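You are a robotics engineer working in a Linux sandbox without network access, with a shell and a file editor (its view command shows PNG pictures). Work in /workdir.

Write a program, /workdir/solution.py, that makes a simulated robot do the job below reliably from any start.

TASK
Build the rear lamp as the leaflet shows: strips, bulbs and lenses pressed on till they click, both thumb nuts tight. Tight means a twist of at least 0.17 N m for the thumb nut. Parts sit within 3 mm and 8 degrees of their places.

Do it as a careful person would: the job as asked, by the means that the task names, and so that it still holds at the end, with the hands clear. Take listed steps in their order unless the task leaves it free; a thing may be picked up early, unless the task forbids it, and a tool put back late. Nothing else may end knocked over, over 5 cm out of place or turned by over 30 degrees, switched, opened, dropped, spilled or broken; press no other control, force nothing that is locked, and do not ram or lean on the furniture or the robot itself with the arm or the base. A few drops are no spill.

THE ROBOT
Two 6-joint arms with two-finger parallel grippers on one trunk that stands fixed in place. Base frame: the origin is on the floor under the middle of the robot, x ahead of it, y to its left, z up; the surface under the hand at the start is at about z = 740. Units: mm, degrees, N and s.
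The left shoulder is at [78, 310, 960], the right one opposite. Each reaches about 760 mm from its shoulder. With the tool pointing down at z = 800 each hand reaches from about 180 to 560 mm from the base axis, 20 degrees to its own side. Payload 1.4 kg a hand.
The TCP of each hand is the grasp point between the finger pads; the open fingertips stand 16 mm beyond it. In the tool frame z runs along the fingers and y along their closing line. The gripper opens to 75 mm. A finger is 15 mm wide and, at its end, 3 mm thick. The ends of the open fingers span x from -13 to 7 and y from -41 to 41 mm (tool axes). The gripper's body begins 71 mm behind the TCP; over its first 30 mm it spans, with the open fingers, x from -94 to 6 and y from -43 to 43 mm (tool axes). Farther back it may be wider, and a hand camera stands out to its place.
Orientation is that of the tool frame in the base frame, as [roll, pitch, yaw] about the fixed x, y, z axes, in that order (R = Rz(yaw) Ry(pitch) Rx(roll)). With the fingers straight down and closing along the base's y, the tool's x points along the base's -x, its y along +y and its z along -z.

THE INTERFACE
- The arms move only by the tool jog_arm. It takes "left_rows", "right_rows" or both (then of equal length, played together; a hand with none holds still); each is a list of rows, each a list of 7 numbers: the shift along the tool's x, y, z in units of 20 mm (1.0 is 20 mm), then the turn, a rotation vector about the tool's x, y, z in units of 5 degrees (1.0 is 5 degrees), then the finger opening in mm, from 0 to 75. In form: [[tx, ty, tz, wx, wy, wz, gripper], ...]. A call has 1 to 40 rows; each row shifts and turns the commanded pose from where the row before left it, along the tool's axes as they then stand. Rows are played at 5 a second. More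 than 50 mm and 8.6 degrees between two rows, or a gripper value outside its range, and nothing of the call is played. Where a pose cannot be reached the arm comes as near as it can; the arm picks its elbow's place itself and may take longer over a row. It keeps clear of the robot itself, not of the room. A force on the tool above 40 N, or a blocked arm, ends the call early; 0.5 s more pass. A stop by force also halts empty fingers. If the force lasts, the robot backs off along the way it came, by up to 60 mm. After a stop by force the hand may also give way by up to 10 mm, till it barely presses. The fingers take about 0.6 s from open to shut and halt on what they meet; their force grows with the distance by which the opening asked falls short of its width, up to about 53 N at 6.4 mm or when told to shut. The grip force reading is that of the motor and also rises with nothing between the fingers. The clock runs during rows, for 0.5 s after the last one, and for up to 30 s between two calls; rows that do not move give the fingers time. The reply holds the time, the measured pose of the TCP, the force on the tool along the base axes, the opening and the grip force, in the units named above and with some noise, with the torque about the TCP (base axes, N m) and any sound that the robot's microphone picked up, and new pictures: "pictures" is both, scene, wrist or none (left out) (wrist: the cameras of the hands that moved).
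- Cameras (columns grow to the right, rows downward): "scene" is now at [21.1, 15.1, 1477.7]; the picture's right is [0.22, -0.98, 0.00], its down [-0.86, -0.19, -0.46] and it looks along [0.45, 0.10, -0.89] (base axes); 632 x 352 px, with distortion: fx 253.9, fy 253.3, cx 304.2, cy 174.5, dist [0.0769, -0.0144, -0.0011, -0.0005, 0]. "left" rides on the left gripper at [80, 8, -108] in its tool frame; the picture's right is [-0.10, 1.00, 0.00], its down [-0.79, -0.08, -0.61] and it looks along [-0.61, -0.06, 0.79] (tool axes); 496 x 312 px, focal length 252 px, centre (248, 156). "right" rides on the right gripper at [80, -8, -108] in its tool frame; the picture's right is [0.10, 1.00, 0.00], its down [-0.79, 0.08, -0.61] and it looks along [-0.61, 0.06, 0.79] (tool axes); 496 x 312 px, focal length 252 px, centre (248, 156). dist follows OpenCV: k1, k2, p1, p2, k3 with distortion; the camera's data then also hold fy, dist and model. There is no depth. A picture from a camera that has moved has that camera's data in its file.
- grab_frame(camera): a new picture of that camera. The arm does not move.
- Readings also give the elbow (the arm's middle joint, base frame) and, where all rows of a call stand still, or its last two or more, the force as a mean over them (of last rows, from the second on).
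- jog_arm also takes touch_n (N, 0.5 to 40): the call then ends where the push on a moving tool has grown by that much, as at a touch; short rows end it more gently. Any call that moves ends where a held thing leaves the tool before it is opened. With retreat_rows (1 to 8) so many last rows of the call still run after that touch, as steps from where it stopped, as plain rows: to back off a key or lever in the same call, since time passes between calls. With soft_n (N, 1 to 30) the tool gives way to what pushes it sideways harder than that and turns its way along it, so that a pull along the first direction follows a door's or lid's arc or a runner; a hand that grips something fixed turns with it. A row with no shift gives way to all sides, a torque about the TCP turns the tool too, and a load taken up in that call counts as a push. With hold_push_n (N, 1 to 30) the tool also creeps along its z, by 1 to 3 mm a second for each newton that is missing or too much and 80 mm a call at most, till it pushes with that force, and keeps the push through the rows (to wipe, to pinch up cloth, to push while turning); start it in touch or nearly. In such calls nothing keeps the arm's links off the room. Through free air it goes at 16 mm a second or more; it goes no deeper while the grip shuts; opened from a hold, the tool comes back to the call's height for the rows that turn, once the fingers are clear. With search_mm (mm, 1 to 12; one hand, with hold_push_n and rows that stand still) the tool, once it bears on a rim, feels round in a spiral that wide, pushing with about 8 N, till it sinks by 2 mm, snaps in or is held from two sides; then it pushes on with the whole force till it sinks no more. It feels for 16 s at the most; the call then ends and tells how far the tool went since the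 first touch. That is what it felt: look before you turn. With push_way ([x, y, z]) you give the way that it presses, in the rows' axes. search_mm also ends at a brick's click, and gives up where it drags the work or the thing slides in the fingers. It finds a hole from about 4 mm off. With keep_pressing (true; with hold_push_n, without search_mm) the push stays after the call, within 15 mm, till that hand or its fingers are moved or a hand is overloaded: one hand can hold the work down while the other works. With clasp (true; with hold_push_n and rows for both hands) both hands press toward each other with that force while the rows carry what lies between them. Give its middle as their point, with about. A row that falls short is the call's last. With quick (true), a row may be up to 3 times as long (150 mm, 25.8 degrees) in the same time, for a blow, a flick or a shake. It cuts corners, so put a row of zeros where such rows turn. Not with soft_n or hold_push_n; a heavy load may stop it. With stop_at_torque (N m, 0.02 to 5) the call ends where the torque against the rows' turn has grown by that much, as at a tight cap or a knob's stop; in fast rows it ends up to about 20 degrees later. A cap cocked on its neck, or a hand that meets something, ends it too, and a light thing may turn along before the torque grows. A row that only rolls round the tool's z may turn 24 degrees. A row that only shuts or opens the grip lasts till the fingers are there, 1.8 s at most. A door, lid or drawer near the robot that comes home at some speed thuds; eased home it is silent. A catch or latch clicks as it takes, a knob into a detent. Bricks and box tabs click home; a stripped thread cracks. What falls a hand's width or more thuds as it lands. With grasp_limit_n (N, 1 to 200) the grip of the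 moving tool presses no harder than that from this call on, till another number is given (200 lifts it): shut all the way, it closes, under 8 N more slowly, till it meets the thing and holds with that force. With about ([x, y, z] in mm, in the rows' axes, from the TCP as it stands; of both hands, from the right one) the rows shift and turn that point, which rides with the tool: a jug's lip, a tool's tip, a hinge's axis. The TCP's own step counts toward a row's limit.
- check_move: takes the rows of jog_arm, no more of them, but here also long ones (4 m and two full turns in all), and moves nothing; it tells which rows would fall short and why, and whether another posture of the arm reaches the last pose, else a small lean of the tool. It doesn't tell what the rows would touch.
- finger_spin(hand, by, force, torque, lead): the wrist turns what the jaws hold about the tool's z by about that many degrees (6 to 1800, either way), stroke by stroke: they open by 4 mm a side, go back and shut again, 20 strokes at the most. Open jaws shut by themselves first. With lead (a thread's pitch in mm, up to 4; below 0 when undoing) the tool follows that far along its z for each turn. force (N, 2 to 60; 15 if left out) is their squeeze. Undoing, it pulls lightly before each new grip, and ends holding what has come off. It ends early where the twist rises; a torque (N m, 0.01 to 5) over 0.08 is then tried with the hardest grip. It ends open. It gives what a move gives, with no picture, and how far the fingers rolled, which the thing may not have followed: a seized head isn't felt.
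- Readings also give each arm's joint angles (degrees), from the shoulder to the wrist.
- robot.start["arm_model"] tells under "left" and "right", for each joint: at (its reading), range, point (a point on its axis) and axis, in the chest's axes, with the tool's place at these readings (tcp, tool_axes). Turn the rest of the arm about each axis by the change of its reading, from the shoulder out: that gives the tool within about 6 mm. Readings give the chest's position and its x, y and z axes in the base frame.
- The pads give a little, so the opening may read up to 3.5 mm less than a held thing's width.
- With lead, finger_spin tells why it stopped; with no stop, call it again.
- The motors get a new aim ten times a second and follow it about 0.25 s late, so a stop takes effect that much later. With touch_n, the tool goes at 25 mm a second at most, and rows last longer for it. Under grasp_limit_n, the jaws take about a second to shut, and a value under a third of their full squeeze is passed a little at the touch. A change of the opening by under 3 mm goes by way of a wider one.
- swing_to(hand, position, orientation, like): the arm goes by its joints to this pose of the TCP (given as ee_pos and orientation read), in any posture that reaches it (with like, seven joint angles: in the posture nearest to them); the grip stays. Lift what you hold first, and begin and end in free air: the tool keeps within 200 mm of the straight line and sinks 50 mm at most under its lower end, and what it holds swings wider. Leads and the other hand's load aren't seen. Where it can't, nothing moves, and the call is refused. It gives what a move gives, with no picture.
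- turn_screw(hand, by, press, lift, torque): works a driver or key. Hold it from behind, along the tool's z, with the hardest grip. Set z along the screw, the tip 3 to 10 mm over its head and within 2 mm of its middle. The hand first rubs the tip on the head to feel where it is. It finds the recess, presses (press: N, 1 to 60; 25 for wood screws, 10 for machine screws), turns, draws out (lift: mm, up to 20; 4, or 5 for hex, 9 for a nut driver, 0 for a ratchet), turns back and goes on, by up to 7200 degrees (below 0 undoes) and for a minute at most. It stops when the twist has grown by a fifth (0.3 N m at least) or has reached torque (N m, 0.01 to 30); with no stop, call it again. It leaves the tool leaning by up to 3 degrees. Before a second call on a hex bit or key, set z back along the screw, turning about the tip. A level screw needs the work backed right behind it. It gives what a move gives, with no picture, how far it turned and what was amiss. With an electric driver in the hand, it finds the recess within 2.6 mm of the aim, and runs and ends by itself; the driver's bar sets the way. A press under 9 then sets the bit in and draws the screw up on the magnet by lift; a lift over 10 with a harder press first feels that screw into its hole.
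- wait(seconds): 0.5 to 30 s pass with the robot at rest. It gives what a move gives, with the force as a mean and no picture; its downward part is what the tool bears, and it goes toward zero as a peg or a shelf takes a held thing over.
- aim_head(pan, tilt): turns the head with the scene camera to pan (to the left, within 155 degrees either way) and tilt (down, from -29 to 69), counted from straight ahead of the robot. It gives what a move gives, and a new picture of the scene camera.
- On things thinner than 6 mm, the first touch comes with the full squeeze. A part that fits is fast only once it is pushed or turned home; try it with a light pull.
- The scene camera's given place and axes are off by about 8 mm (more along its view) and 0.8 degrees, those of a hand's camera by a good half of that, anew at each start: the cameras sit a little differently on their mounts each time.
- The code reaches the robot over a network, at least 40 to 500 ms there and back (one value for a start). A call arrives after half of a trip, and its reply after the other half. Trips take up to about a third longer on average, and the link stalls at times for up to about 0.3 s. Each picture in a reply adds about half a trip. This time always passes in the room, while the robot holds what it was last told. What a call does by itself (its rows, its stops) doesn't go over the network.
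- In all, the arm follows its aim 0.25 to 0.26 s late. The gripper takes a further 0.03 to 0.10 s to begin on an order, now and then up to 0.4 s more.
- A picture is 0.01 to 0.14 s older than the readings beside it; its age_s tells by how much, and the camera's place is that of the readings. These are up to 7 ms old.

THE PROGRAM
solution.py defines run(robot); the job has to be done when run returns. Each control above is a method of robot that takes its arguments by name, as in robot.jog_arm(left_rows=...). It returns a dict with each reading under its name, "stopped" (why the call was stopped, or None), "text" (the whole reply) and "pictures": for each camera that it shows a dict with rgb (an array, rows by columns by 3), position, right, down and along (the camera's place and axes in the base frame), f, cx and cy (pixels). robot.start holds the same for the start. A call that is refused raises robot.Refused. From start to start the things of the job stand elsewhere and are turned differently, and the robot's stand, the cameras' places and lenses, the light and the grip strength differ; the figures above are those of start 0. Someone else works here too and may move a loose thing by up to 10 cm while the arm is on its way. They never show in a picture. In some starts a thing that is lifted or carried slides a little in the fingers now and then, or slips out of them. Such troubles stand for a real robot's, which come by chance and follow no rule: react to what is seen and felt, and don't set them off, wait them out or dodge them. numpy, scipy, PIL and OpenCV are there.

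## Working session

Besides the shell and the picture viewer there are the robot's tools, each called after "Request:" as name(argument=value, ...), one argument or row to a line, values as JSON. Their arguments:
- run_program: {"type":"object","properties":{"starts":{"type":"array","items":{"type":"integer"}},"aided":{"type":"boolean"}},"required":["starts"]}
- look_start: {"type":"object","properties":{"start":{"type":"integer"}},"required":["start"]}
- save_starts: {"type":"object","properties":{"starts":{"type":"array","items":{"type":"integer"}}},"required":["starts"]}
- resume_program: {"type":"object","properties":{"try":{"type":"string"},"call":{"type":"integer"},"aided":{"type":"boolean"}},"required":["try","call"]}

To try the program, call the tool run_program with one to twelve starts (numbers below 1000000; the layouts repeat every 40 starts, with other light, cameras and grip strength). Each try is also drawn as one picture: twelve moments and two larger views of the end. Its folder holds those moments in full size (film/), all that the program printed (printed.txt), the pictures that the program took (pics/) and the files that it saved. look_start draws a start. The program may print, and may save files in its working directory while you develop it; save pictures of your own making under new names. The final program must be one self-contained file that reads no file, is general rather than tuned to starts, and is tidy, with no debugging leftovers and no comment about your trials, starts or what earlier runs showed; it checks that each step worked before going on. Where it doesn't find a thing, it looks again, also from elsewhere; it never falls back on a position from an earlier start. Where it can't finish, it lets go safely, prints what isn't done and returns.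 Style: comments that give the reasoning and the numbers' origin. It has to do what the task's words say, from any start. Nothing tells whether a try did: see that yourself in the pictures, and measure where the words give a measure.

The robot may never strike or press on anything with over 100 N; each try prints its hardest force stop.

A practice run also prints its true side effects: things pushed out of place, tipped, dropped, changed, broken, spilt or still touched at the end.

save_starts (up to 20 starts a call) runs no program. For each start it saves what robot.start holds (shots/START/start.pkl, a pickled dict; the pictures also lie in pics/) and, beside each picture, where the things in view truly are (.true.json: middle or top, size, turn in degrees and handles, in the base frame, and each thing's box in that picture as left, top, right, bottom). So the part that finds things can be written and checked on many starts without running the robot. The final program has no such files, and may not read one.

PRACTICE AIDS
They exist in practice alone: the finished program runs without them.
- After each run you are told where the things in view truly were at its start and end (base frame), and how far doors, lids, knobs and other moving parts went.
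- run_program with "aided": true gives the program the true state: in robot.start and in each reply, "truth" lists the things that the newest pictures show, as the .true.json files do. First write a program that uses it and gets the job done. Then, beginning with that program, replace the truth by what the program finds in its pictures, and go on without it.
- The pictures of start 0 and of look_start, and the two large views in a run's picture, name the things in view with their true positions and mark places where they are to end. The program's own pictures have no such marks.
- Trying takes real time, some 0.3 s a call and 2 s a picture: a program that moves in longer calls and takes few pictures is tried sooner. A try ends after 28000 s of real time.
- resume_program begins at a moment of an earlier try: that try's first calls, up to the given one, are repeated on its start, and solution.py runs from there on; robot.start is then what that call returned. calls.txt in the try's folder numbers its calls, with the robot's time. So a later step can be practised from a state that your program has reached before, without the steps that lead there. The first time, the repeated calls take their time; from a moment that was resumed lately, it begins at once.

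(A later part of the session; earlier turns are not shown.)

```bash
cd /workdir; ls; wc -l src/*; cat src/00_head* src/10_geometry*
```

```text
dev
exp
lay.py
lay2.py
pics
runs
shots
solution.py
src
start0
v
v.png
     9 src/00_head.py
   136 src/10_geometry.py
    95 src/20_shapes.py
   237 src/25_parts.py
   191 src/30_vision.py
   143 src/40_filter.py
   252 src/50_world.py
    93 src/55_room.py
   163 src/60_arm.py
   208 src/65_planning.py
   270 src/70_handling.py
    88 src/72_nuts.py
   150 src/75_search.py
    96 src/80_job.py
  2131 total
"""Builds the rear lamp: strips, reflector cups, bulbs, lenses, bezel, thumb nuts.

Lengths are in mm, angles in degrees, forces in N; a pose is a 4 x 4 matrix.
"""
from itertools import product

import cv2
import numpy as np


# ---------------------------------------------------------------- geometry

UP = np.array([0., 0., 1.])
DOWN = np.diag([-1., 1., -1.])      # tool axes with the fingers straight down
norm = np.linalg.norm


def rot(vector):
    return cv2.Rodrigues(np.radians(np.asarray(vector, float)))[0]


def pose(point=(0, 0, 0), turn=(0, 0, 0)):
    T = np.eye(4)
    T[:3, :3] = turn if np.ndim(turn) == 2 else rot(turn)
    T[:3, 3] = point
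    return T


def inv(T):
    return pose(-T[:3, 3] @ T[:3, :3], T[:3, :3].T)


def put(T, points):
    return np.asarray(points, float) @ T[:3, :3].T + T[:3, 3]


def step(x):
    return pose(x[:3], x[3:6])


def gap(A, B):
    """The step (shift, rotation vector) that leads from pose A to pose B, in A's axes."""
    D = inv(A) @ B
    w = np.array([D[2, 1] - D[1, 2], D[0, 2] - D[2, 0], D[1, 0] - D[0, 1]]) / 2
    angle = np.degrees(np.arctan2(norm(w), (np.trace(D) - 2) / 2))
    return np.concatenate([D[:3, 3], w * angle / max(norm(w), 1e-12)])


def spin(yaw):
    return pose(turn=(0, 0, yaw))


def shifted(T, by):
    return pose(by) @ T


def raised(T, by):
    return shifted(T, (0, 0, by))


def heading(vector):
    return np.degrees(np.arctan2(vector[1], vector[0]))


def along(yaw):
    return np.array([np.cos(np.radians(yaw)), np.sin(np.radians(yaw)), 0.])


def wrap(angle, period=360):
    return (angle + period / 2) % period - period / 2


def lean(T):
    """Angle between a pose's z axis and the vertical."""
    return np.degrees(np.arccos(np.clip(T[2, 2], -1, 1)))


def apart(A, B):
    return norm(A[:2, 3] - B[:2, 3])


def tool_pose(point, yaw=0, tilt=0):
    """Fingers down, closing line level; tilt swings the fingertips forward, towards yaw."""
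    return pose(point, rot((0, 0, yaw)) @ rot((0, -tilt, 0)) @ DOWN)


def slopes(function, size, h=0.01):
    """Jacobian of a function of a vector, at zero."""
    f0 = function(np.zeros(size))
    return np.stack([(function(h * e) - f0) / h for e in np.eye(size)], -1)


# ---------------------------------------------------------------- kinematics
# Axes, link lengths and ranges are those of robot.start["arm_model"]. sign is +1 for the
# left arm and -1 for the right. The joints: turret, shoulder, elbow, wrist pitch, yaw, roll.

JOINT_LOW = np.array([-148., -88., 2., -88., 2., -118.])
JOINT_HIGH = np.array([173., 118., 175., 88., 178., 118.])
UPPER_ARM, FOREARM, FOREARM_BEND = 264., np.hypot(245, 60), np.degrees(np.arctan2(60, 245))
WRIST_LINK = 74.
WRIST_IN_TOOL = np.array([-44., 0., -166.3])


def shoulder(sign):
    return np.array([60., 300. * sign, 960.])


def chain(sign, q):
    """Poses of shoulder, elbow, wrist pitch joint, wrist centre and tool."""
    frames = [pose(shoulder(sign), (0, 0, -sign * q[0])) @ pose((20, 0, 0), (0, q[1], 0))]
    for link in (pose((0, 0, UPPER_ARM), (0, q[2] - 90, 0)),
                 pose((245, 0, 60), (0, q[3] - 90, 0)),
                 pose((0, 0, -WRIST_LINK), rot((sign * (q[4] - 90), 0, 0)) @ rot((0, 0, sign * q[5]))),
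                 pose(WRIST_IN_TOOL, DOWN)):
        frames.append(frames[-1] @ link)
    return frames


def forward(sign, q):
    return chain(sign, q)[-1]


def joints(sign, T):
    """Joint angles for a tool pose; beyond reach the elbow comes out past its range."""
    wrist = put(T, WRIST_IN_TOOL) - shoulder(sign)
    turret = heading(wrist)
    Q = rot((0, 0, -turret)) @ T[:3, :3] @ DOWN
    pitch = np.arctan2(Q[0, 2], Q[2, 2])
    r = norm(wrist[:2]) + WRIST_LINK * np.sin(pitch) - 20
    z = wrist[2] + WRIST_LINK * np.cos(pitch)
    d = np.hypot(r, z)
    at_shoulder, at_elbow = np.degrees(np.arccos(np.clip(
        [(UPPER_ARM ** 2 + d * d - FOREARM ** 2) / (2 * UPPER_ARM * d),
         (UPPER_ARM ** 2 + FOREARM ** 2 - d * d) / (2 * UPPER_ARM * FOREARM)], -1, 1)))
    upper = 90 - heading((r, z)) - at_shoulder
    elbow = 180 + FOREARM_BEND - at_elbow
    return np.array([-sign * turret, upper, elbow, wrap(np.degrees(pitch) - upper - elbow + 180),
                     90 - sign * np.degrees(np.arcsin(np.clip(Q[1, 2], -1, 1))),
                     sign * heading((Q[1, 1], Q[1, 0]))])


def joint_room(q):
    """Degrees left to the nearest joint limit; the elbow also has to stay bent by 10."""
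    return min((q - JOINT_LOW).min(), (JOINT_HIGH - q).min(), q[2] - FOREARM_BEND - 10)
```

```bash
cd /workdir; cat src/20_shapes* src/25_parts*
```

```text
# ---------------------------------------------------------------- shapes
# All sizes were measured in pictures of the hand cameras. A part's origin is the middle
# of its underside.

# Which way the colour changes from outside an edge to inside it (red, green, blue).
ANY, REDDER = (0, 0, 0), (.77, -.45, -.45)
LIGHTER, DARKER = (.58, .58, .58), (-.58, -.58, -.58)


def circle(r, z, count=16, at=(0, 0), start=0., stop=360.):
    a = np.radians(start + (np.arange(count) + .5) * (stop - start) / count)
    return np.c_[at[0] + r * np.cos(a), at[1] + r * np.sin(a), np.full(count, float(z))]


def grid(xs, ys, zs):
    return np.array(np.meshgrid(xs, ys, zs), float).reshape(3, -1).T


def solid(bottom, top, half=(0, 0), radius=0., at=(0, 0), bore=-1e3):
    """An upright block with rounded corners: a box, a cylinder or, with a bore, a ring."""
    return [*at, (bottom + top) / 2, *half, (top - bottom) / 2, radius, bore]


class Shape:
    """What a camera sees of a thing.

    An edge is a row of: point, the normals of the two faces that meet there, the change
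    of colour across it, whether it also shows while both faces are in view (then the
    second one counts as inside), and how far it can be trusted.
    """

    def __init__(self):
        self.edges = np.zeros((0, 14))
        self.lumps = []     # convex point sets; they hide what lies behind them
        self.drums = []     # (radius, bottom, top) about the z axis: hide the thing's own edges
        self.mouths = []    # (radius, z) of a hollow's mouth: what lies inside shows only through it
        self.probes = []    # (points, {tint: weight}): colours expected in and around it
        self.solids = []    # what the arms must keep clear of, see solid()

    def add(self, points, first, second, change, crease=False, trust=1.):
        columns = [np.broadcast_to(c, (len(points), 3)) for c in (points, first, second, change)]
        flags = np.broadcast_to((crease, trust), (len(points), 2))
        self.edges = np.vstack([self.edges, np.c_[(*columns, flags)]])

    def turned(self, profile, change, at=(0, 0), count=32, creases=(), sides=()):
        """A body of revolution; the profile's (radius, z) run with the material on the left."""
        profile = np.array(profile, float)
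        d = np.diff(profile, axis=0)
        normals = np.c_[d[:, 1], -d[:, 0]] / norm(d, axis=1)[:, None]
        for i in range(1, len(profile) - 1):
            first, second = (circle(*n, count) for n in normals[i - 1:i + 1])
            self.add(circle(*profile[i], count, at), first, second, change, i in creases)
        for i in sides:     # a round wall shows its outline on one of many lines
            facets = circle(*normals[i], 72)
            lines = max(2, round(norm(d[i]) / 4))
            for share in (np.arange(lines) + .5) / lines:
                self.add(circle(*(profile[i] + share * d[i]), 72, at, 2.5, 362.5),
                         facets, np.roll(facets, -1, 0), change)

    def boxed(self, half, profile, change, at=(0, 0), spacing=4., trim=2.):
        """A rectangular body; the profile's (offset from the rectangle, z) run upwards."""
        profile = np.array(profile, float)
        d = np.diff(profile, axis=0)
        normals = np.c_[d[:, 1], -d[:, 0]] / norm(d, axis=1)[:, None]
        for side in range(4):
            out, run = along(90 * side), along(90 * side + 90)
            length = half[1 - side % 2] - trim
            row = np.linspace(-length, length, int(2 * length / spacing) + 2)[:, None] * run
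            for i in range(1, len(profile) - 1):
                middle = out * (half[side % 2] + profile[i, 0]) + (*at, profile[i, 1])
                first, second = (out * n[0] + UP * n[1] for n in normals[i - 1:i + 1])
                self.add(middle + row, first, second, change)

    def keep(self, test):
        self.edges = self.edges[test(*self.edges[:, :3].T)]

    def visible(self, eye):
        """The edges that make an outline as seen from this point."""
        edges = self.edges
        ray = eye - edges[:, :3]
        first, second = (ray * edges[:, 3:6]).sum(1), (ray * edges[:, 6:9]).sum(1)
        edges = edges[(first * second < 0) | ((edges[:, 12] > 0) & (first > 0) & (second > 0))]
        for radius, bottom, top in self.drums:
            point, ray = edges[:, :3], eye - edges[:, :3]
            enter, leave = (np.maximum(z - point[:, 2], 0) / ray[:, 2] for z in (bottom, top))
            nearest = -(point[:, :2] * ray[:, :2]).sum(1) / (ray[:, :2] ** 2).sum(1)
            passes = point[:, :2] + np.clip(nearest, enter, leave)[:, None] * ray[:, :2]
            edges = edges[(norm(passes, axis=1) > radius - .3) | (point[:, 2] > top - .1)]
        for radius, z in self.mouths:
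            point, ray = edges[:, :3], eye - edges[:, :3]
            passes = point[:, :2] + ray[:, :2] * (z - point[:, 2:]) / ray[:, 2:]
            edges = edges[(norm(passes, axis=1) < radius) | (norm(point[:, :2], axis=1) > radius)]
        return edges


TABLE = 740.            # given with the task; the filter absorbs what it is off by
TABLE_HALF = np.array([650., 350.])
# The leaflet leans back from its foot line, its x axis; it is read from the side of -y.
LEAFLET_HALF = np.array([210., 148.5])
LEAFLET_FACE = pose(turn=(60, 0, 0)) @ pose((0, LEAFLET_HALF[1], 0))
DECK = 24.              # top of the housing above the table
SOCKETS = [(u, 18) for u in (-111, -37, 37, 111)]     # in the housing's frame, TURN to FOG
FRAMES = [(u, -41) for u in (-100, 100)]
STUDS = [(u, 18) for u in (-175, 175)]
RACK = [(u, 0) for u in (-65.5, -21.8, 21.8, 65.5)]     # the bulb rack's slots, 6 mm above the table
LIGHTS = ["orange", "red", "white", "red"]              # the leaflet's colours, TURN to FOG


def surround(r, bottom, top, margin):
    """Points just outside the outline of an upright cylinder whose x axis faces the camera."""
    return np.vstack([circle(r + margin, top, 8, start=80, stop=280),
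                      circle(r + margin, bottom, 8, start=-100, stop=100)])


def drum(r, bottom, top, at=(0, 0)):
    return np.vstack([circle(r, bottom, 16, at), circle(r, top, 16, at)])


def rim(half, z, count=10):
    """Points along a rectangle."""
    return np.vstack([grid(np.linspace(-half[0], half[0], count), (-half[1], half[1]), [z]),
                      grid((-half[0], half[0]), np.linspace(-half[1], half[1], count // 2), [z])])


def bulb_shape(colour):
    shape = Shape()
    shape.turned([(0, 16.9), (8.5, 16.9), (8.5, 30.3), (5.6, 33.5), (0, 33.5)],
                 ANY if colour == "white" else REDDER, count=24, sides=[1, 2])
    shape.lumps = [drum(9, 2, 34)]
    shape.solids = [solid(0, 34, radius=9)]
    tints = {"white": .4, "bright": .6} if colour == "white" else {colour: 1}     # brighter than bezel and rack
    shape.probes = [(np.vstack([circle(5.5, z, 6) for z in (20, 26, 31)]), tints),
                    (surround(9, 12, 33, 4), {name: -weight for name, weight in tints.items()})]
    return shape


def bladed_shape(colour):
    """A bulb with its grey collar and flat blade, which show well against the dark housing only."""
    shape = bulb_shape(colour)
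    shape.turned([(0, 9.6), (8.8, 9.6), (8.8, 16), (8.8, 17)], ANY, sides=[1])
    shape.boxed((7.9, 2.35), [(-1, .35), (0, .35), (0, 9)], LIGHTER, spacing=1.5, trim=.8)
    for x, y in grid((-1, 1), (-1, 1), [0])[:, :2]:
        shape.add(grid([7.9 * x], [2.35 * y], np.arange(1, 9, 1.5)), (x, 0, 0), (0, y, 0), LIGHTER)
    shape.drums = [(8.8, 9.6, 10.6)]
    return shape


def lens_shape(colour):
    shape = Shape()
    shape.turned([(0, 0), (28.7, 0), (28.7, 3.2), (26, 3.2), (26, 36.6), (21.7, 40), (0, 40)],
                 ANY if colour == "white" else REDDER, count=48, sides=[3])
    shape.drums = [(25.8, 0, 36.6)]
    shape.lumps = [np.vstack([circle(29, 0), circle(27, 39)])]
    shape.solids = [solid(0, 40, radius=26), solid(0, 3.2, radius=28.7)]
    shape.probes = [(np.vstack([circle(21, 38, 12), circle(10, 38, 4), circle(22, 8, 8)]), {colour: 1}),
                    (surround(27, 0, 39, 6), {colour: -1})]
    return shape


def cup_shape():
    shape = Shape()
    shape.turned([(0, 0), (21.7, 0), (21.7, 13.8), (20.45, 15), (12.4, 4.3)], ANY, count=40)
    shape.edges[:40, 13] = .3       # its side mirrors the table
    shape.add(circle(12.4, 4.3, 32), -circle(1, 0, 32), circle(-.3, .95, 32), ANY, True)
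    shape.mouths = [(20, 15)]
    shape.lumps = [drum(21.5, 0, 15)]
    shape.solids = [solid(0, 15, radius=21.5, bore=19), solid(0, 9, radius=21.5, bore=13)]
    shape.probes = [(np.vstack([circle(19.5, 14, 14), circle(16, 8, 10, start=70, stop=290)]),
                     {"table": -.6, "white": .4}),
                    (surround(21.5, -3, 15, 6), {"table": .6, "white": -.4})]
    return shape


def nut_shape():
    shape = Shape()
    shape.turned([(0, 4.9), (11.2, 4.9), (11.2, 15), (0, 15)], DARKER, count=24, sides=[1])
    shape.add(circle(2.8, 15, 12), -circle(1, 0, 12), UP, LIGHTER, True)
    shape.lumps = [drum(11.5, 0, 15)]
    shape.solids = [solid(0, 15, radius=11.5)]
    shape.probes = [(np.vstack([circle(8, 14, 8), circle(8, 8, 8)]), {"dark": 1}),
                    (surround(11.5, 4, 15, 4), {"dark": -1})]
    return shape


def strip_shape():
    shape = Shape()
    shape.boxed((45, 12), [(0, .8), (0, 13.2), (-1, 13.2)], ANY)
    shape.edges[:, 12] = 1      # its sides mirror what is around, so the top stands out from them
    shape.boxed((45, 12), [(-1, .8), (0, .8), (0, 13.2)], REDDER)
    for x, y in grid((-1, 1), (-1, 1), [0])[:, :2]:
        shape.add(grid([45 * x], [12 * y], (4, 7, 10)), (x, 0, 0), (0, y, 0), REDDER)
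    shape.lumps = [grid((-45, 45), (-12, 12), (0, 13))]
    shape.solids = [solid(0, 14, (45, 12))]
    shape.probes = [(rim((41, 8), 7), {"red": 1}), (rim((55, 22), 7), {"red": -1})]
    return shape


def bezel_shape():
    shape = Shape()
    rings = [(u, 0) for u, _ in SOCKETS]
    for at in rings:
        shape.turned([(0, 0), (32, 0), (32, 8.6), (0, 8.6)], ANY, at, 40)
    shape.keep(lambda x, y, z: abs(y) > 17)
    for radius, count, at in [(27.2, 40, at) for at in rings] + [(3.55, 10, (u, 0)) for u, _ in STUDS]:
        shape.add(circle(radius, 8.6, count, at), -circle(1, 0, count), UP, ANY, True)
    for side in (-1, 1):    # the webs
        row = grid([-170, -162, -154, -146, -76, -72, -2, 2, 72, 76, 146, 154, 162, 170], [14 * side], [0])
        shape.add(row, -UP, (0, side, 0), ANY)
        shape.add(row + 8.6 * UP, (0, side, 0), UP, ANY)
    webs = [((u, 0), (10, 14)) for u in (-74, 0, 74)] + [((u, 0), (25, 14)) for u in (-163, 163)]
    shape.lumps = [grid((u - a, u + a), (-b, b), (0, 9)) for (u, _), (a, b) in webs] + [
        np.vstack([circle(r, z, 3, at, start, start + 65) for r in (27, 32) for z in (0, 9)])
        for at in rings for start in range(0, 360, 45)]
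    shape.solids = [solid(0, 9, radius=32, at=at, bore=27) for at in rings] + [
        solid(0, 9, half, at=at) for at, half in webs]
    full = [circle(29.6, 7, 8, at) for at in rings] + [grid((-165, -150, -74, 0, 74, 150, 165), (-7, 7), [7])]
    clear = [circle(14, 4, 4, at) for at in rings] + [
        grid((-165, -74, 0, 74, 165), (-30, 30), [4]), grid((-200, 200), (-5, 5), [4])]
    shape.probes = [(np.vstack(full), {"grey": 1}), (np.vstack(clear), {"grey": -1})]
    return shape


def housing_shape():
    shape = Shape()
    shape.boxed((194.4, 61), [(-9, DECK - 22), (0, DECK - 22), (0, DECK - 2.3), (-2.3, DECK), (-9, DECK)],
                DARKER, spacing=7, trim=8)
    shape.edges[:, 13] = .1     # the rounded, glossy sides give a poor outline
    for u, v in SOCKETS:
        shape.turned([(0, DECK), (11.8, DECK), (11.8, DECK + 9.6), (0, DECK + 9.6)], LIGHTER, (u, v))
        shape.edges[-64:-32, 13] = .3
        for side in (-1, 1):    # the slot
            shape.add(grid(u + np.linspace(-6, 6, 6), [v + 2.7 * side], [DECK + 8.5]),
                      (0, -side, 0), UP, LIGHTER, True)
    top = DECK + 4.5
    for at in FRAMES:           # only their top edges are sharp
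        shape.boxed((48.7, 15.75), [(0, DECK), (0, top), (-1, top)], LIGHTER, at)
        shape.boxed((46.1, 13.15), [(1, top), (0, top), (0, DECK)], LIGHTER, at)
    shape.lumps = [grid((-195, 195), (-62, 62), (0, DECK))]
    shape.solids = [solid(0, DECK, (195, 62))] + [solid(0, DECK + 10, radius=12, at=at) for at in SOCKETS] + [
        solid(0, top, (49, 16), at=at) for at in FRAMES] + [solid(0, 49, radius=3, at=at) for at in STUDS]
    shape.probes = [(rim((186, 54), DECK - 3, 20), {"dark": .8}),
                    (rim((212, 80), DECK / 2, 20), {"dark": -.8}),
                    (np.vstack([circle(7, DECK + 8, 4, at) for at in SOCKETS]), {"white": .2})]
    return shape


def rack_shape():
    shape = Shape()
    shape.boxed((89.5, 19.5), [(-1, 0), (0, 0), (0, 5.3), (-1, 5.3)], ANY, spacing=6)
    for u, _ in RACK:
        shape.turned([(0, 5.3), (11.2, 5.3), (11.2, 15), (0, 15)], ANY, (u, 0), 16)
        for side in (-1, 1):
            shape.add(grid(u + np.linspace(-6, 6, 4), [2.8 * side], [14.5]), (0, -side, 0), UP, LIGHTER, True)
    shape.solids = [solid(0, 6, (90, 20))] + [solid(0, 16, radius=12, at=at) for at in RACK]
    shape.probes = [(rim((84, 14), 5, 14), {"white": 1}), (rim((101, 31), 2, 14), {"white": -1})]
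    return shape


def table_shape():
    shape = Shape()
    shape.boxed(TABLE_HALF, [(-9, -25), (0, -25), (0, 0), (-9, 0)], ANY, spacing=25)
    shape.keep(lambda x, y, z: z > -1)
    # Walls stand a little beyond the table's back and sides.
    shape.solids = [solid(-50, 0, TABLE_HALF), solid(0, 999, (999, 100), at=(0, TABLE_HALF[1] + 140))] + [
        solid(0, 999, (100, 999), at=(side * (TABLE_HALF[0] + 150), 0)) for side in (-1, 1)]
    shape.probes = [(rim(TABLE_HALF - 22, 0, 24), {"table": 1}), (rim(TABLE_HALF + 22, 0, 24), {"table": -1})]
    return shape


def leaflet_shape():
    shape = Shape()
    shape.boxed(LEAFLET_HALF, [(-9, -1), (0, -1), (0, 0), (-9, 0)], LIGHTER, spacing=10)
    shape.edges = shape.edges[shape.edges[:, 2] == 0]
    shape.edges[:, 12] = 1
    shape.edges[:, :3] = put(LEAFLET_FACE, shape.edges[:, :3])
    for columns in (slice(3, 6), slice(6, 9)):
        shape.edges[:, columns] = shape.edges[:, columns] @ LEAFLET_FACE[:3, :3].T
    shape.lumps = [put(LEAFLET_FACE, rim(LEAFLET_HALF + 8, 0))]
    shape.solids = [solid(0, z + 20, (215, 80 - z * .289), at=(0, 75 + z * .289)) for z in range(0, 260, 20)]
    inside, outside = (put(LEAFLET_FACE, rim(LEAFLET_HALF + d, 0, 16)) for d in (-12, 14))
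    shape.probes = [(inside, {"white": 1}), (outside[outside[:, 2] < 150], {"white": -1})]
    return shape


SHAPES = {("table", None): table_shape(), ("leaflet", None): leaflet_shape(),
          ("cup", None): cup_shape(), ("nut", None): nut_shape(), ("strip", None): strip_shape(),
          ("bezel", None): bezel_shape(), ("housing", None): housing_shape(), ("rack", None): rack_shape(),
          **{(kind, colour): make(colour) for colour in LIGHTS
             for kind, make in (("bulb", bulb_shape), ("bladed", bladed_shape), ("lens", lens_shape))}}
ROUND = ("bulb", "lens", "cup", "nut")
# The loose things, large ones first: how many there are, and how well colours and outline
# have to fit. The limits lie between what the things score and what anything else does.
EVIDENT = {("bezel", None): (1, .75, .6), ("strip", None): (2, .75, .5),
           ("lens", "red"): (2, .6, .6), ("lens", "orange"): (1, .6, .6), ("lens", "white"): (1, .5, .52),
           ("cup", None): (4, .5, .55), ("rack", None): (1, .4, .57), ("nut", None): (2, .55, .66),
           ("bulb", "red"): (2, .55, .88), ("bulb", "orange"): (1, .55, .88), ("bulb", "white"): (1, .65, .7)}

# A finger's outline as the hand camera sees it, in the tool's frame: x, thickness, z.
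FINGER = np.array([(6.7, 24.9, -53.3), (6.7, 7.4, -11.9), (6.5, 2.6, 16), (5.9, .1, 15.8),
                   (-4.4, .1, 15.9), (-17.3, .1, 1.5), (-47, 2.1, -31)])


def finger_shape(opening, eye):
    shape = Shape()
    for side in (-1, 1):
        corners = (FINGER + (0, opening / 2, 0)) * (1, side, 1)
        for a, b in zip(corners, corners[1:]):
            count = int(np.clip(norm(b - a) / 3, 2, 12))
            out = side * np.cross(b - a, eye - a)
            sight = np.cross(out, b - a)
            out, sight = out / norm(out), sight / norm(sight)
            shape.add(a + (np.arange(count)[:, None] + .5) / count * (b - a), out + sight, out - sight, DARKER)
        base = grid((-60, 7), (side * opening / 2, side * (opening / 2 + 26)), [-72])
        shape.lumps += [corners[1:], np.vstack([corners[[0, 1, 5, 6]], base])]
    shape.lumps.append(grid((-94, 8), (-78, 78), (-63, -80)))
    return shape


# The plate that the arms stand on hangs over the table's front edge.
PLATE = grid((-150, 148), (-405, 405), (880, 894))


def arm_lumps(sign, q):
    """Convex bodies around an arm's links, for what it hides."""
    frames = chain(sign, q)
    knots = [shoulder(sign) - 50 * UP] + [f[:3, 3] for f in frames[:4]] + [put(frames[4], (-44, 0, -80))]
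    ball = np.vstack([np.eye(3), -np.eye(3), grid((-1, 1), (-1, 1), (-1, 1)) / 1.73]) * 62
    return [np.vstack([a + ball, b + ball]) for a, b in zip(knots, knots[1:])] + [
        put(frames[4], grid((-94, 10), (-65, 65), (-100, 16))),
        put(frames[4], grid((-20, 108), (-25, 25), (-140, -95)))]
```

```bash
cd /workdir; cat src/30_vision* src/40_filter*
```

```text
# ---------------------------------------------------------------- pictures

TONE = np.array([.07, -.19])    # the table's colour in an average camera, see find_tints


def ramp(x, low, high):
    return np.clip((x - low) / (high - low), 0, 1)


def blur(image, sigma):
    return cv2.GaussianBlur(image, (0, 0), sigma)


class View:
    """One picture. free marks the pixels that show something else than the gripper."""

    def __init__(self, picture):
        self.rgb = picture["rgb"].astype(np.float32)
        self.focal = np.array([picture["f"], picture.get("fy", picture["f"])])
        self.centre = np.array([picture["cx"], picture["cy"]]) - .5
        self.distortion = picture.get("dist")
        axes = np.linalg.svd(np.c_[picture["right"], picture["down"], picture["along"]])
        self.given = pose(picture["position"], axes[0] @ axes[2])
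        self.free = np.ones(self.rgb.shape[:2], np.uint8)
        smooth = blur(self.rgb, .8)
        self.slope = [cv2.Scharr(smooth, cv2.CV_32F, *d) / 32 for d in ((1, 0), (0, 1))]
        self.tints = {}

    def pixels(self, points):
        u = points[..., :2] / np.maximum(points[..., 2:], 1.)
        if self.distortion is not None:
            k1, k2, p1, p2, k3 = self.distortion
            x, y = u[..., 0], u[..., 1]
            r = np.minimum(x * x + y * y, 3)
            u = np.stack([x * k + 2 * p1 * x * y + p2 * (r + 2 * x * x),
                          y * k + p1 * (r + 2 * y * y) + 2 * p2 * x * y], -1)
        return u * self.focal + self.centre

    @staticmethod
    def sample(image, pixels):
        """The image's values at an array of pixels; zero outside of it."""
        flat = np.clip(pixels.reshape(-1, 2), -9, 9999).astype(np.float32)
        padded = np.resize(flat, (len(flat) // 1024 + 1, 1024, 2))
        values = cv2.remap(image, padded, None, cv2.INTER_LINEAR)
        return values.reshape(-1, *image.shape[2:])[:len(flat)].reshape(pixels.shape[:-1] + image.shape[2:])

    def paint(self, mask, lumps, value, grow):
        """Draws convex point sets, given in the camera's frame."""
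        for lump in lumps:
            front, back = lump[lump[:, 2] > 10, None], lump[lump[:, 2] <= 10]
            if len(front):      # what lies behind the camera is cut off
                cuts = front + (back - front) * (front[..., 2:] - 10) / (front - back)[..., 2:]
                lump = np.vstack([front[:, 0], cuts.reshape(-1, 3)])
                hull = cv2.convexHull(np.round(self.pixels(lump)).astype(np.int32))
                cv2.fillConvexPoly(mask, hull, value)
                cv2.polylines(mask, [hull], True, value, 2 * grow + 1)

    def find_tints(self, bare, tone):
        """Rates each pixel for each colour class, against the bare table around it.

        bare marks where the table may show; tone is the table's (red, blue) over green, as
        logarithms. Ratios of colours don't change in shadows, and the local table colour
        takes out the camera's colour cast. Returns the tone as found in this picture.
        """
        log = np.log(blur(self.rgb, .8) + 6)
        look = np.dstack([log[..., 0] - log[..., 1], log[..., 2] - log[..., 1], log.mean(2)])
        for reach in (.16, .1, .06, .04):
            table = bare & (norm(look[..., :2] - tone, axis=2) < reach) & (look[..., 2] > 3.9 + 3 * (reach - .04))
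            if table.sum() > 1500:
                tone = np.median(look[table][:, :2], 0)
        level = np.median(look[table][:, 2]) if table.sum() > 1500 else 4.8
        sums = np.dstack([look * table[..., None], table]).astype(np.float32)
        sums = cv2.resize(blur(cv2.resize(sums, None, fx=.25, fy=.25, interpolation=cv2.INTER_AREA), 4),
                          table.shape[::-1]) + 1e-3 * np.array([*tone, level, 1], np.float32)
        red, blue, light = np.moveaxis(look - sums[..., :3] / sums[..., 3:], 2, 0)
        coloured = ramp(red, .2, .45)
        yellow = ramp(-blue / np.maximum(red, .1), .35, .65)
        grey = ramp(blue - .3 * red, .025, .085) * (1 - coloured)
        dark = ramp(-light, .45, .8)
        odd = np.maximum(ramp(np.hypot(red, blue), .03, .09), ramp(abs(light), .12, .35))
        self.tints = {"red": coloured * (1 - yellow), "orange": coloured * yellow,
                      "dark": grey * dark, "white": grey * (1 - dark), "grey": grey, "table": 1 - odd,
                      "bright": grey * ramp(light, .02, .16)}
        return tone

    def outline(self, shape, M, free):
        """A shape's edges in view at pose M in the camera's frame: edges, pixels, outward normals."""
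        edges = shape.visible(inv(M)[:3, 3])
        points = put(M, edges[:, :3])
        at = self.pixels(points)
        first, second = edges[:, 3:6], edges[:, 6:9]
        tangent = np.cross(first, second)
        facing = ((inv(M)[:3, 3] - edges[:, :3]) * second).sum(1)[:, None] > 0
        outward = np.where(facing, np.cross(second, tangent), np.cross(tangent, first))
        run, out = (self.pixels(points + .1 * d @ M[:3, :3].T) - at for d in (tangent, outward))
        normals = run[:, ::-1] * (1, -1) / (norm(run, axis=1)[:, None] + 1e-12)
        normals *= np.sign((normals * out).sum(1))[:, None]
        seen = (self.sample(free, at) > 0) & (points[:, 2] > 30)
        return edges[seen], at[seen], normals[seen]

    def contrast(self, pixels, normals, change):
        """The strength of an edge of the expected way and colour at these pixels (edge, trial, 2)."""
        gx, gy = (self.sample(s, pixels) for s in self.slope)
        nx, ny = normals[:, 0, None, None], normals[:, 1, None, None]
        across, askew = gx * nx + gy * ny, gx * ny - gy * nx
        known = change.any(1)[:, None]
        strength = np.where(known, -(across * change[:, None]).sum(2), norm(across, axis=2))
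        return strength - .5 * np.where(known, abs((askew * change[:, None]).sum(2)), norm(askew, axis=2))

    def nearest_edges(self, at, normals, change, reach, least):
        """Looks along each normal for an edge of the picture: its distance, and whether there is one."""
        steps = np.arange(-reach, reach + .01, .5)
        strength = self.contrast(at[:, None] + steps[:, None] * normals[:, None], normals, change)
        before, middle, after = strength[:, :-2], strength[:, 1:-1], strength[:, 2:]
        peak = (middle > before) & (middle >= after) & (middle > least * 1.73)
        best = (peak * np.sqrt(abs(middle)) * np.exp(-.5 * (steps[1:-1] / reach) ** 2)).argmax(1)
        pick = np.arange(len(at)), best
        fine = .25 * (before - after)[pick] / np.minimum((before - 2 * middle + after)[pick], -1e-6)
        return steps[1:-1][best] + fine, peak[pick]

    def sweep(self, shape, M, prior, free):
        """Slides a shape's outline over all places that the prior allows.

        Returns the step to the best one, and by how many pixels the outline may still be off.
        """
        edges, at, normals = (a[::len(a) // 120 + 1] for a in self.outline(shape, M, free))
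        if len(edges) < 8:
            return np.zeros(6), 0
        J = slopes(lambda d: self.pixels(put(M @ step(d), edges[:, :3])), 6)
        G = J.mean(0)
        C = G @ prior @ G.T + .3 * np.eye(2)
        gain = prior @ G.T @ np.linalg.inv(C)
        variances, axes = np.linalg.eigh(C)
        trials = grid(*(np.linspace(-4, 4, 1 + 2 * int(min(4 * v ** .5, 22))) for v in variances), [0])[:, :2]
        trials = trials[norm(trials, axis=1) <= 4]
        steps = (trials * variances ** .5) @ axes.T @ gain.T
        strength = self.contrast(at[:, None] + np.einsum("npk,tk->ntp", J, steps), normals, edges[:, 9:12])
        score = np.average(np.sqrt(np.clip(strength, 0, 16)), 0, edges[:, 13]) - .012 * (trials ** 2).sum(1)
        rest = np.einsum("npk,kl,npl->n", J, prior - gain @ G @ prior, J)
        return steps[score.argmax()], np.sqrt(rest.mean() + max(variances[1] / 200, .3))

    def fit(self, shape, M, prior, free, reaches=(3, 2, 2), worth=20, least=1.2, start=np.zeros(6)):
        """Moves a shape from pose M till its outline lies on the picture's edges.

        prior is the covariance of that step. Neighbouring edge points err alike, so all
        together count for no more than worth points of 0.3 px each, and a seventh unknown
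        lets the whole outline swell or shrink, as blur and sharpening make it do.
        Returns the step, its covariance, the share of the outline found, and its length.
        """
        x = np.r_[start, 0.]
        stiffness = np.diag(np.full(7, 1 / .25 ** 2))
        stiffness[:6, :6] = np.linalg.inv(prior)
        for reach in reaches:
            now = M @ step(x)
            edges, at, normals = self.outline(shape, now, free)
            if len(edges) < 8:
                return np.zeros(6), prior, 0., 0
            distance, found = self.nearest_edges(at, normals, edges[:, 9:12], reach, least)
            J = slopes(lambda d: (self.pixels(put(now @ step(d), edges[:, :3])) * normals).sum(1), 6)
            J = np.c_[J, np.ones(len(J))]
            wanted = distance + J[:, :6] @ x[:6]
            trust = edges[:, 13] * min(1, worth / len(J)) / .3 ** 2
            for _ in range(4):
                miss = wanted - J @ x
                weight = found * trust / (1 + (3.5 * miss / reach) ** 2) ** 2
                H = stiffness + J.T @ (J * weight[:, None])
                x = np.linalg.solve(H, J.T @ (weight * wanted))
        share = np.average(found & (abs(wanted - J @ x) < .8), weights=np.sqrt(trust))
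        return x[:6], np.linalg.inv(H)[:6, :6], share, len(J)

    def match(self, shape, camera, places, yaws, free):
        """How well the colours fit a shape standing at each of many places (1 at best).

        Without yaws the shape is round, and its x axis is turned towards the camera.
        """
        if yaws is None:
            yaws = heading((camera[:3, 3] - places).T)
        c, s = np.cos(np.radians(yaws))[:, None], np.sin(np.radians(yaws))[:, None]
        score, shown = 0., 1.
        for points, weights in shape.probes:
            x, y, z = points.T
            world = np.stack([c * x - s * y, s * x + c * y, z + 0 * c], -1) + places[:, None]
            at = self.pixels(put(inv(camera), world))
            seen = self.sample(free, at) > 0
            value = self.sample(sum(w * self.tints[t] for t, w in weights.items()), at)
            score = score + (value * seen).sum(1) / np.maximum(seen.sum(1), .4 * len(points))
            shown = np.minimum(shown, seen.mean(1))
        return score * (shown > .15)


# ---------------------------------------------------------------- what is where
# The arms' readings are off by degrees, and the cameras sit askew. One Kalman filter holds
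# these errors together with the poses of all things, so that every look at a thing also
# calibrates the arm that looks.

class Filter:
    def __init__(self):
        self.P = np.zeros((0, 0))
        self.owners = []

    def add(self, owner, sigmas):
        """Takes up unknowns; the owner's nudge() gets their corrections."""
        owner.slots = len(self.P) + np.arange(len(sigmas))
        self.owners.append(owner)
        self.P = np.pad(self.P, (0, len(sigmas)))
        self.fade(owner.slots, sigmas)

    def fade(self, slots, sigmas, keep=0.):
        """Forgets what is known about some unknowns, but for the share to keep."""
        keep = np.broadcast_to(keep, len(slots))
        self.P[slots] *= keep[:, None]
        self.P[:, slots] *= keep
        self.P[slots, slots] += np.square(sigmas) * (1 - keep ** 2)

    def loosen(self, slots, covariance):
        self.P[np.ix_(slots, slots)] += covariance

    def turn(self, slots, T):
        """Follows a turn of the frame that the six unknowns of a pose are counted in."""
        R = np.kron(np.eye(2), T[:3, :3])
        self.P[slots] = R.T @ self.P[slots]
        self.P[:, slots] = self.P[:, slots] @ R

    def spread(self, slots, A):
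        return A @ self.P[np.ix_(slots, slots)] @ A.T

    def update(self, slots, A, prior, x, posterior):
        """A fit has narrowed the quantity A @ unknowns from (0, prior) to (x, posterior)."""
        gain = self.P[:, slots] @ A.T @ np.linalg.inv(prior)
        self.P -= gain @ (prior - posterior) @ gain.T
        self.P = (self.P + self.P.T) / 2
        change = gain @ x
        for owner in self.owners:
            owner.nudge(change[owner.slots])


class Thing:
    """T is its pose in the frame of what it is on: a hand, the housing, or (None) the room."""

    def __init__(self, kind, colour, T):
        self.kind, self.colour, self.T = kind, colour, T
        self.shape = SHAPES[kind, colour]
        self.on = None
        self.round = kind in ROUND      # a bulb counts as round till its blade has been seen
        self.belief = 0.                # grows with each picture that shows it
        self.failures = []              # the arms and grips with which it went wrong

    @property
    def pose(self):
        return self.on.pose @ self.T if self.on else self.T

    def nudge(self, change):
        self.T = self.T @ step(change)

    def __str__(self):
        return f"{self.colour} {self.kind}" if self.colour else self.kind


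class Head:
    """The scene camera. The task gives its error as about 8 mm and 0.8 degrees."""
    SIGMAS = [6, 6, 10, .6, .6, .6]
    RANGE = 1300

    def __init__(self):
        self.name = "scene"
        self.error = np.zeros(6)
        self.tone = TONE

    def nudge(self, change):
        self.error += change

    def camera(self, view, change=0.):
        return view.given @ step(self.error + change)


class Hand:
    """An arm's errors and its camera."""
    # Offsets of the joints, of the arm's foot and of the tool, and the play of the joints.
    PLAY = [.05, .08, .08, .2, .25, .3]
    SIGMAS = [1.5, 1.5, 1.5, 4, 2.5, 3.5] + [4, 4, 4] + [.8, .8, .8, .3, .3, .3] + PLAY
    RANGE = 450     # at this distance a bulb is 10 pixels wide

    def __init__(self, name):
        self.name = name
        self.sign = 1 if name == "left" else -1
        self.error = np.zeros(len(self.SIGMAS))
        self.tone = TONE
        # The camera's place and axes as the task gives them.
        self.mount = pose((80, 8 * self.sign, -108),
                          rot((0, 0, 5.7 * self.sign)) @ rot((0, -37.6, 0)) @ rot((0, 0, 90)))
        # The joints are off by degrees, yet in the middle of its work the hand is off by
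        # a few mm only: there the foot's offset makes up for them.
        middle = np.array([400, 250 * self.sign, 800])
        q = joints(self.sign, tool_pose(middle))
        self.swing = slopes(lambda d: forward(self.sign, q + d)[:3, 3], 6)

    def nudge(self, change):
        self.error += change

    def true(self, q, change=0.):
        """Where the tool truly is at these joint readings."""
        error = self.error + change
        T = forward(self.sign, q + error[:6] + error[15:]) @ step(error[9:15])
        return shifted(T, error[6:9] - self.swing @ error[:6])

    def aim(self, T):
        """The joint readings at which the tool truly is at T."""
        error = self.error
        T = shifted(T, self.swing @ error[:6] - error[6:9]) @ inv(step(error[9:15]))
        return joints(self.sign, T) - error[:6] - error[15:]

    def slack(self, T):
        """Degrees left to the nearest joint limit at T; both the true joints and their readings must get there."""
        return min(joint_room(self.aim(T)), joint_room(joints(self.sign, T)))

    def camera(self, view, change=0.):
        return self.true(view.joints, change) @ self.mount

    def find_mount(self, views):
        """Finds the camera's place on the gripper from the fingers' outline at several openings."""
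        M = inv(self.mount)
        shapes = [finger_shape(view.opening, self.mount[:3, 3]) for view in views]
        whole = np.pad(np.ones(np.subtract(views[0].free.shape, 4), np.uint8), 2)
        for reaches in ((30, 20, 12, 8), (8, 5, 3), (3, 2, 2)):
            spread, shares = np.diag(np.square([4.5, 4.5, 4.5, .4, .4, .4])), []
            M[:3, :3] = self.mount[:3, :3].T if reaches[0] > 3 else M[:3, :3]
            for view, shape in zip(views, shapes):
                x, after, share, _ = view.fit(shape, M, spread, whole, reaches, 30, 6)
                M, spread = M @ step(x), after if reaches[0] < 30 else spread
                shares.append(share)
        return inv(M), min(shares)
```

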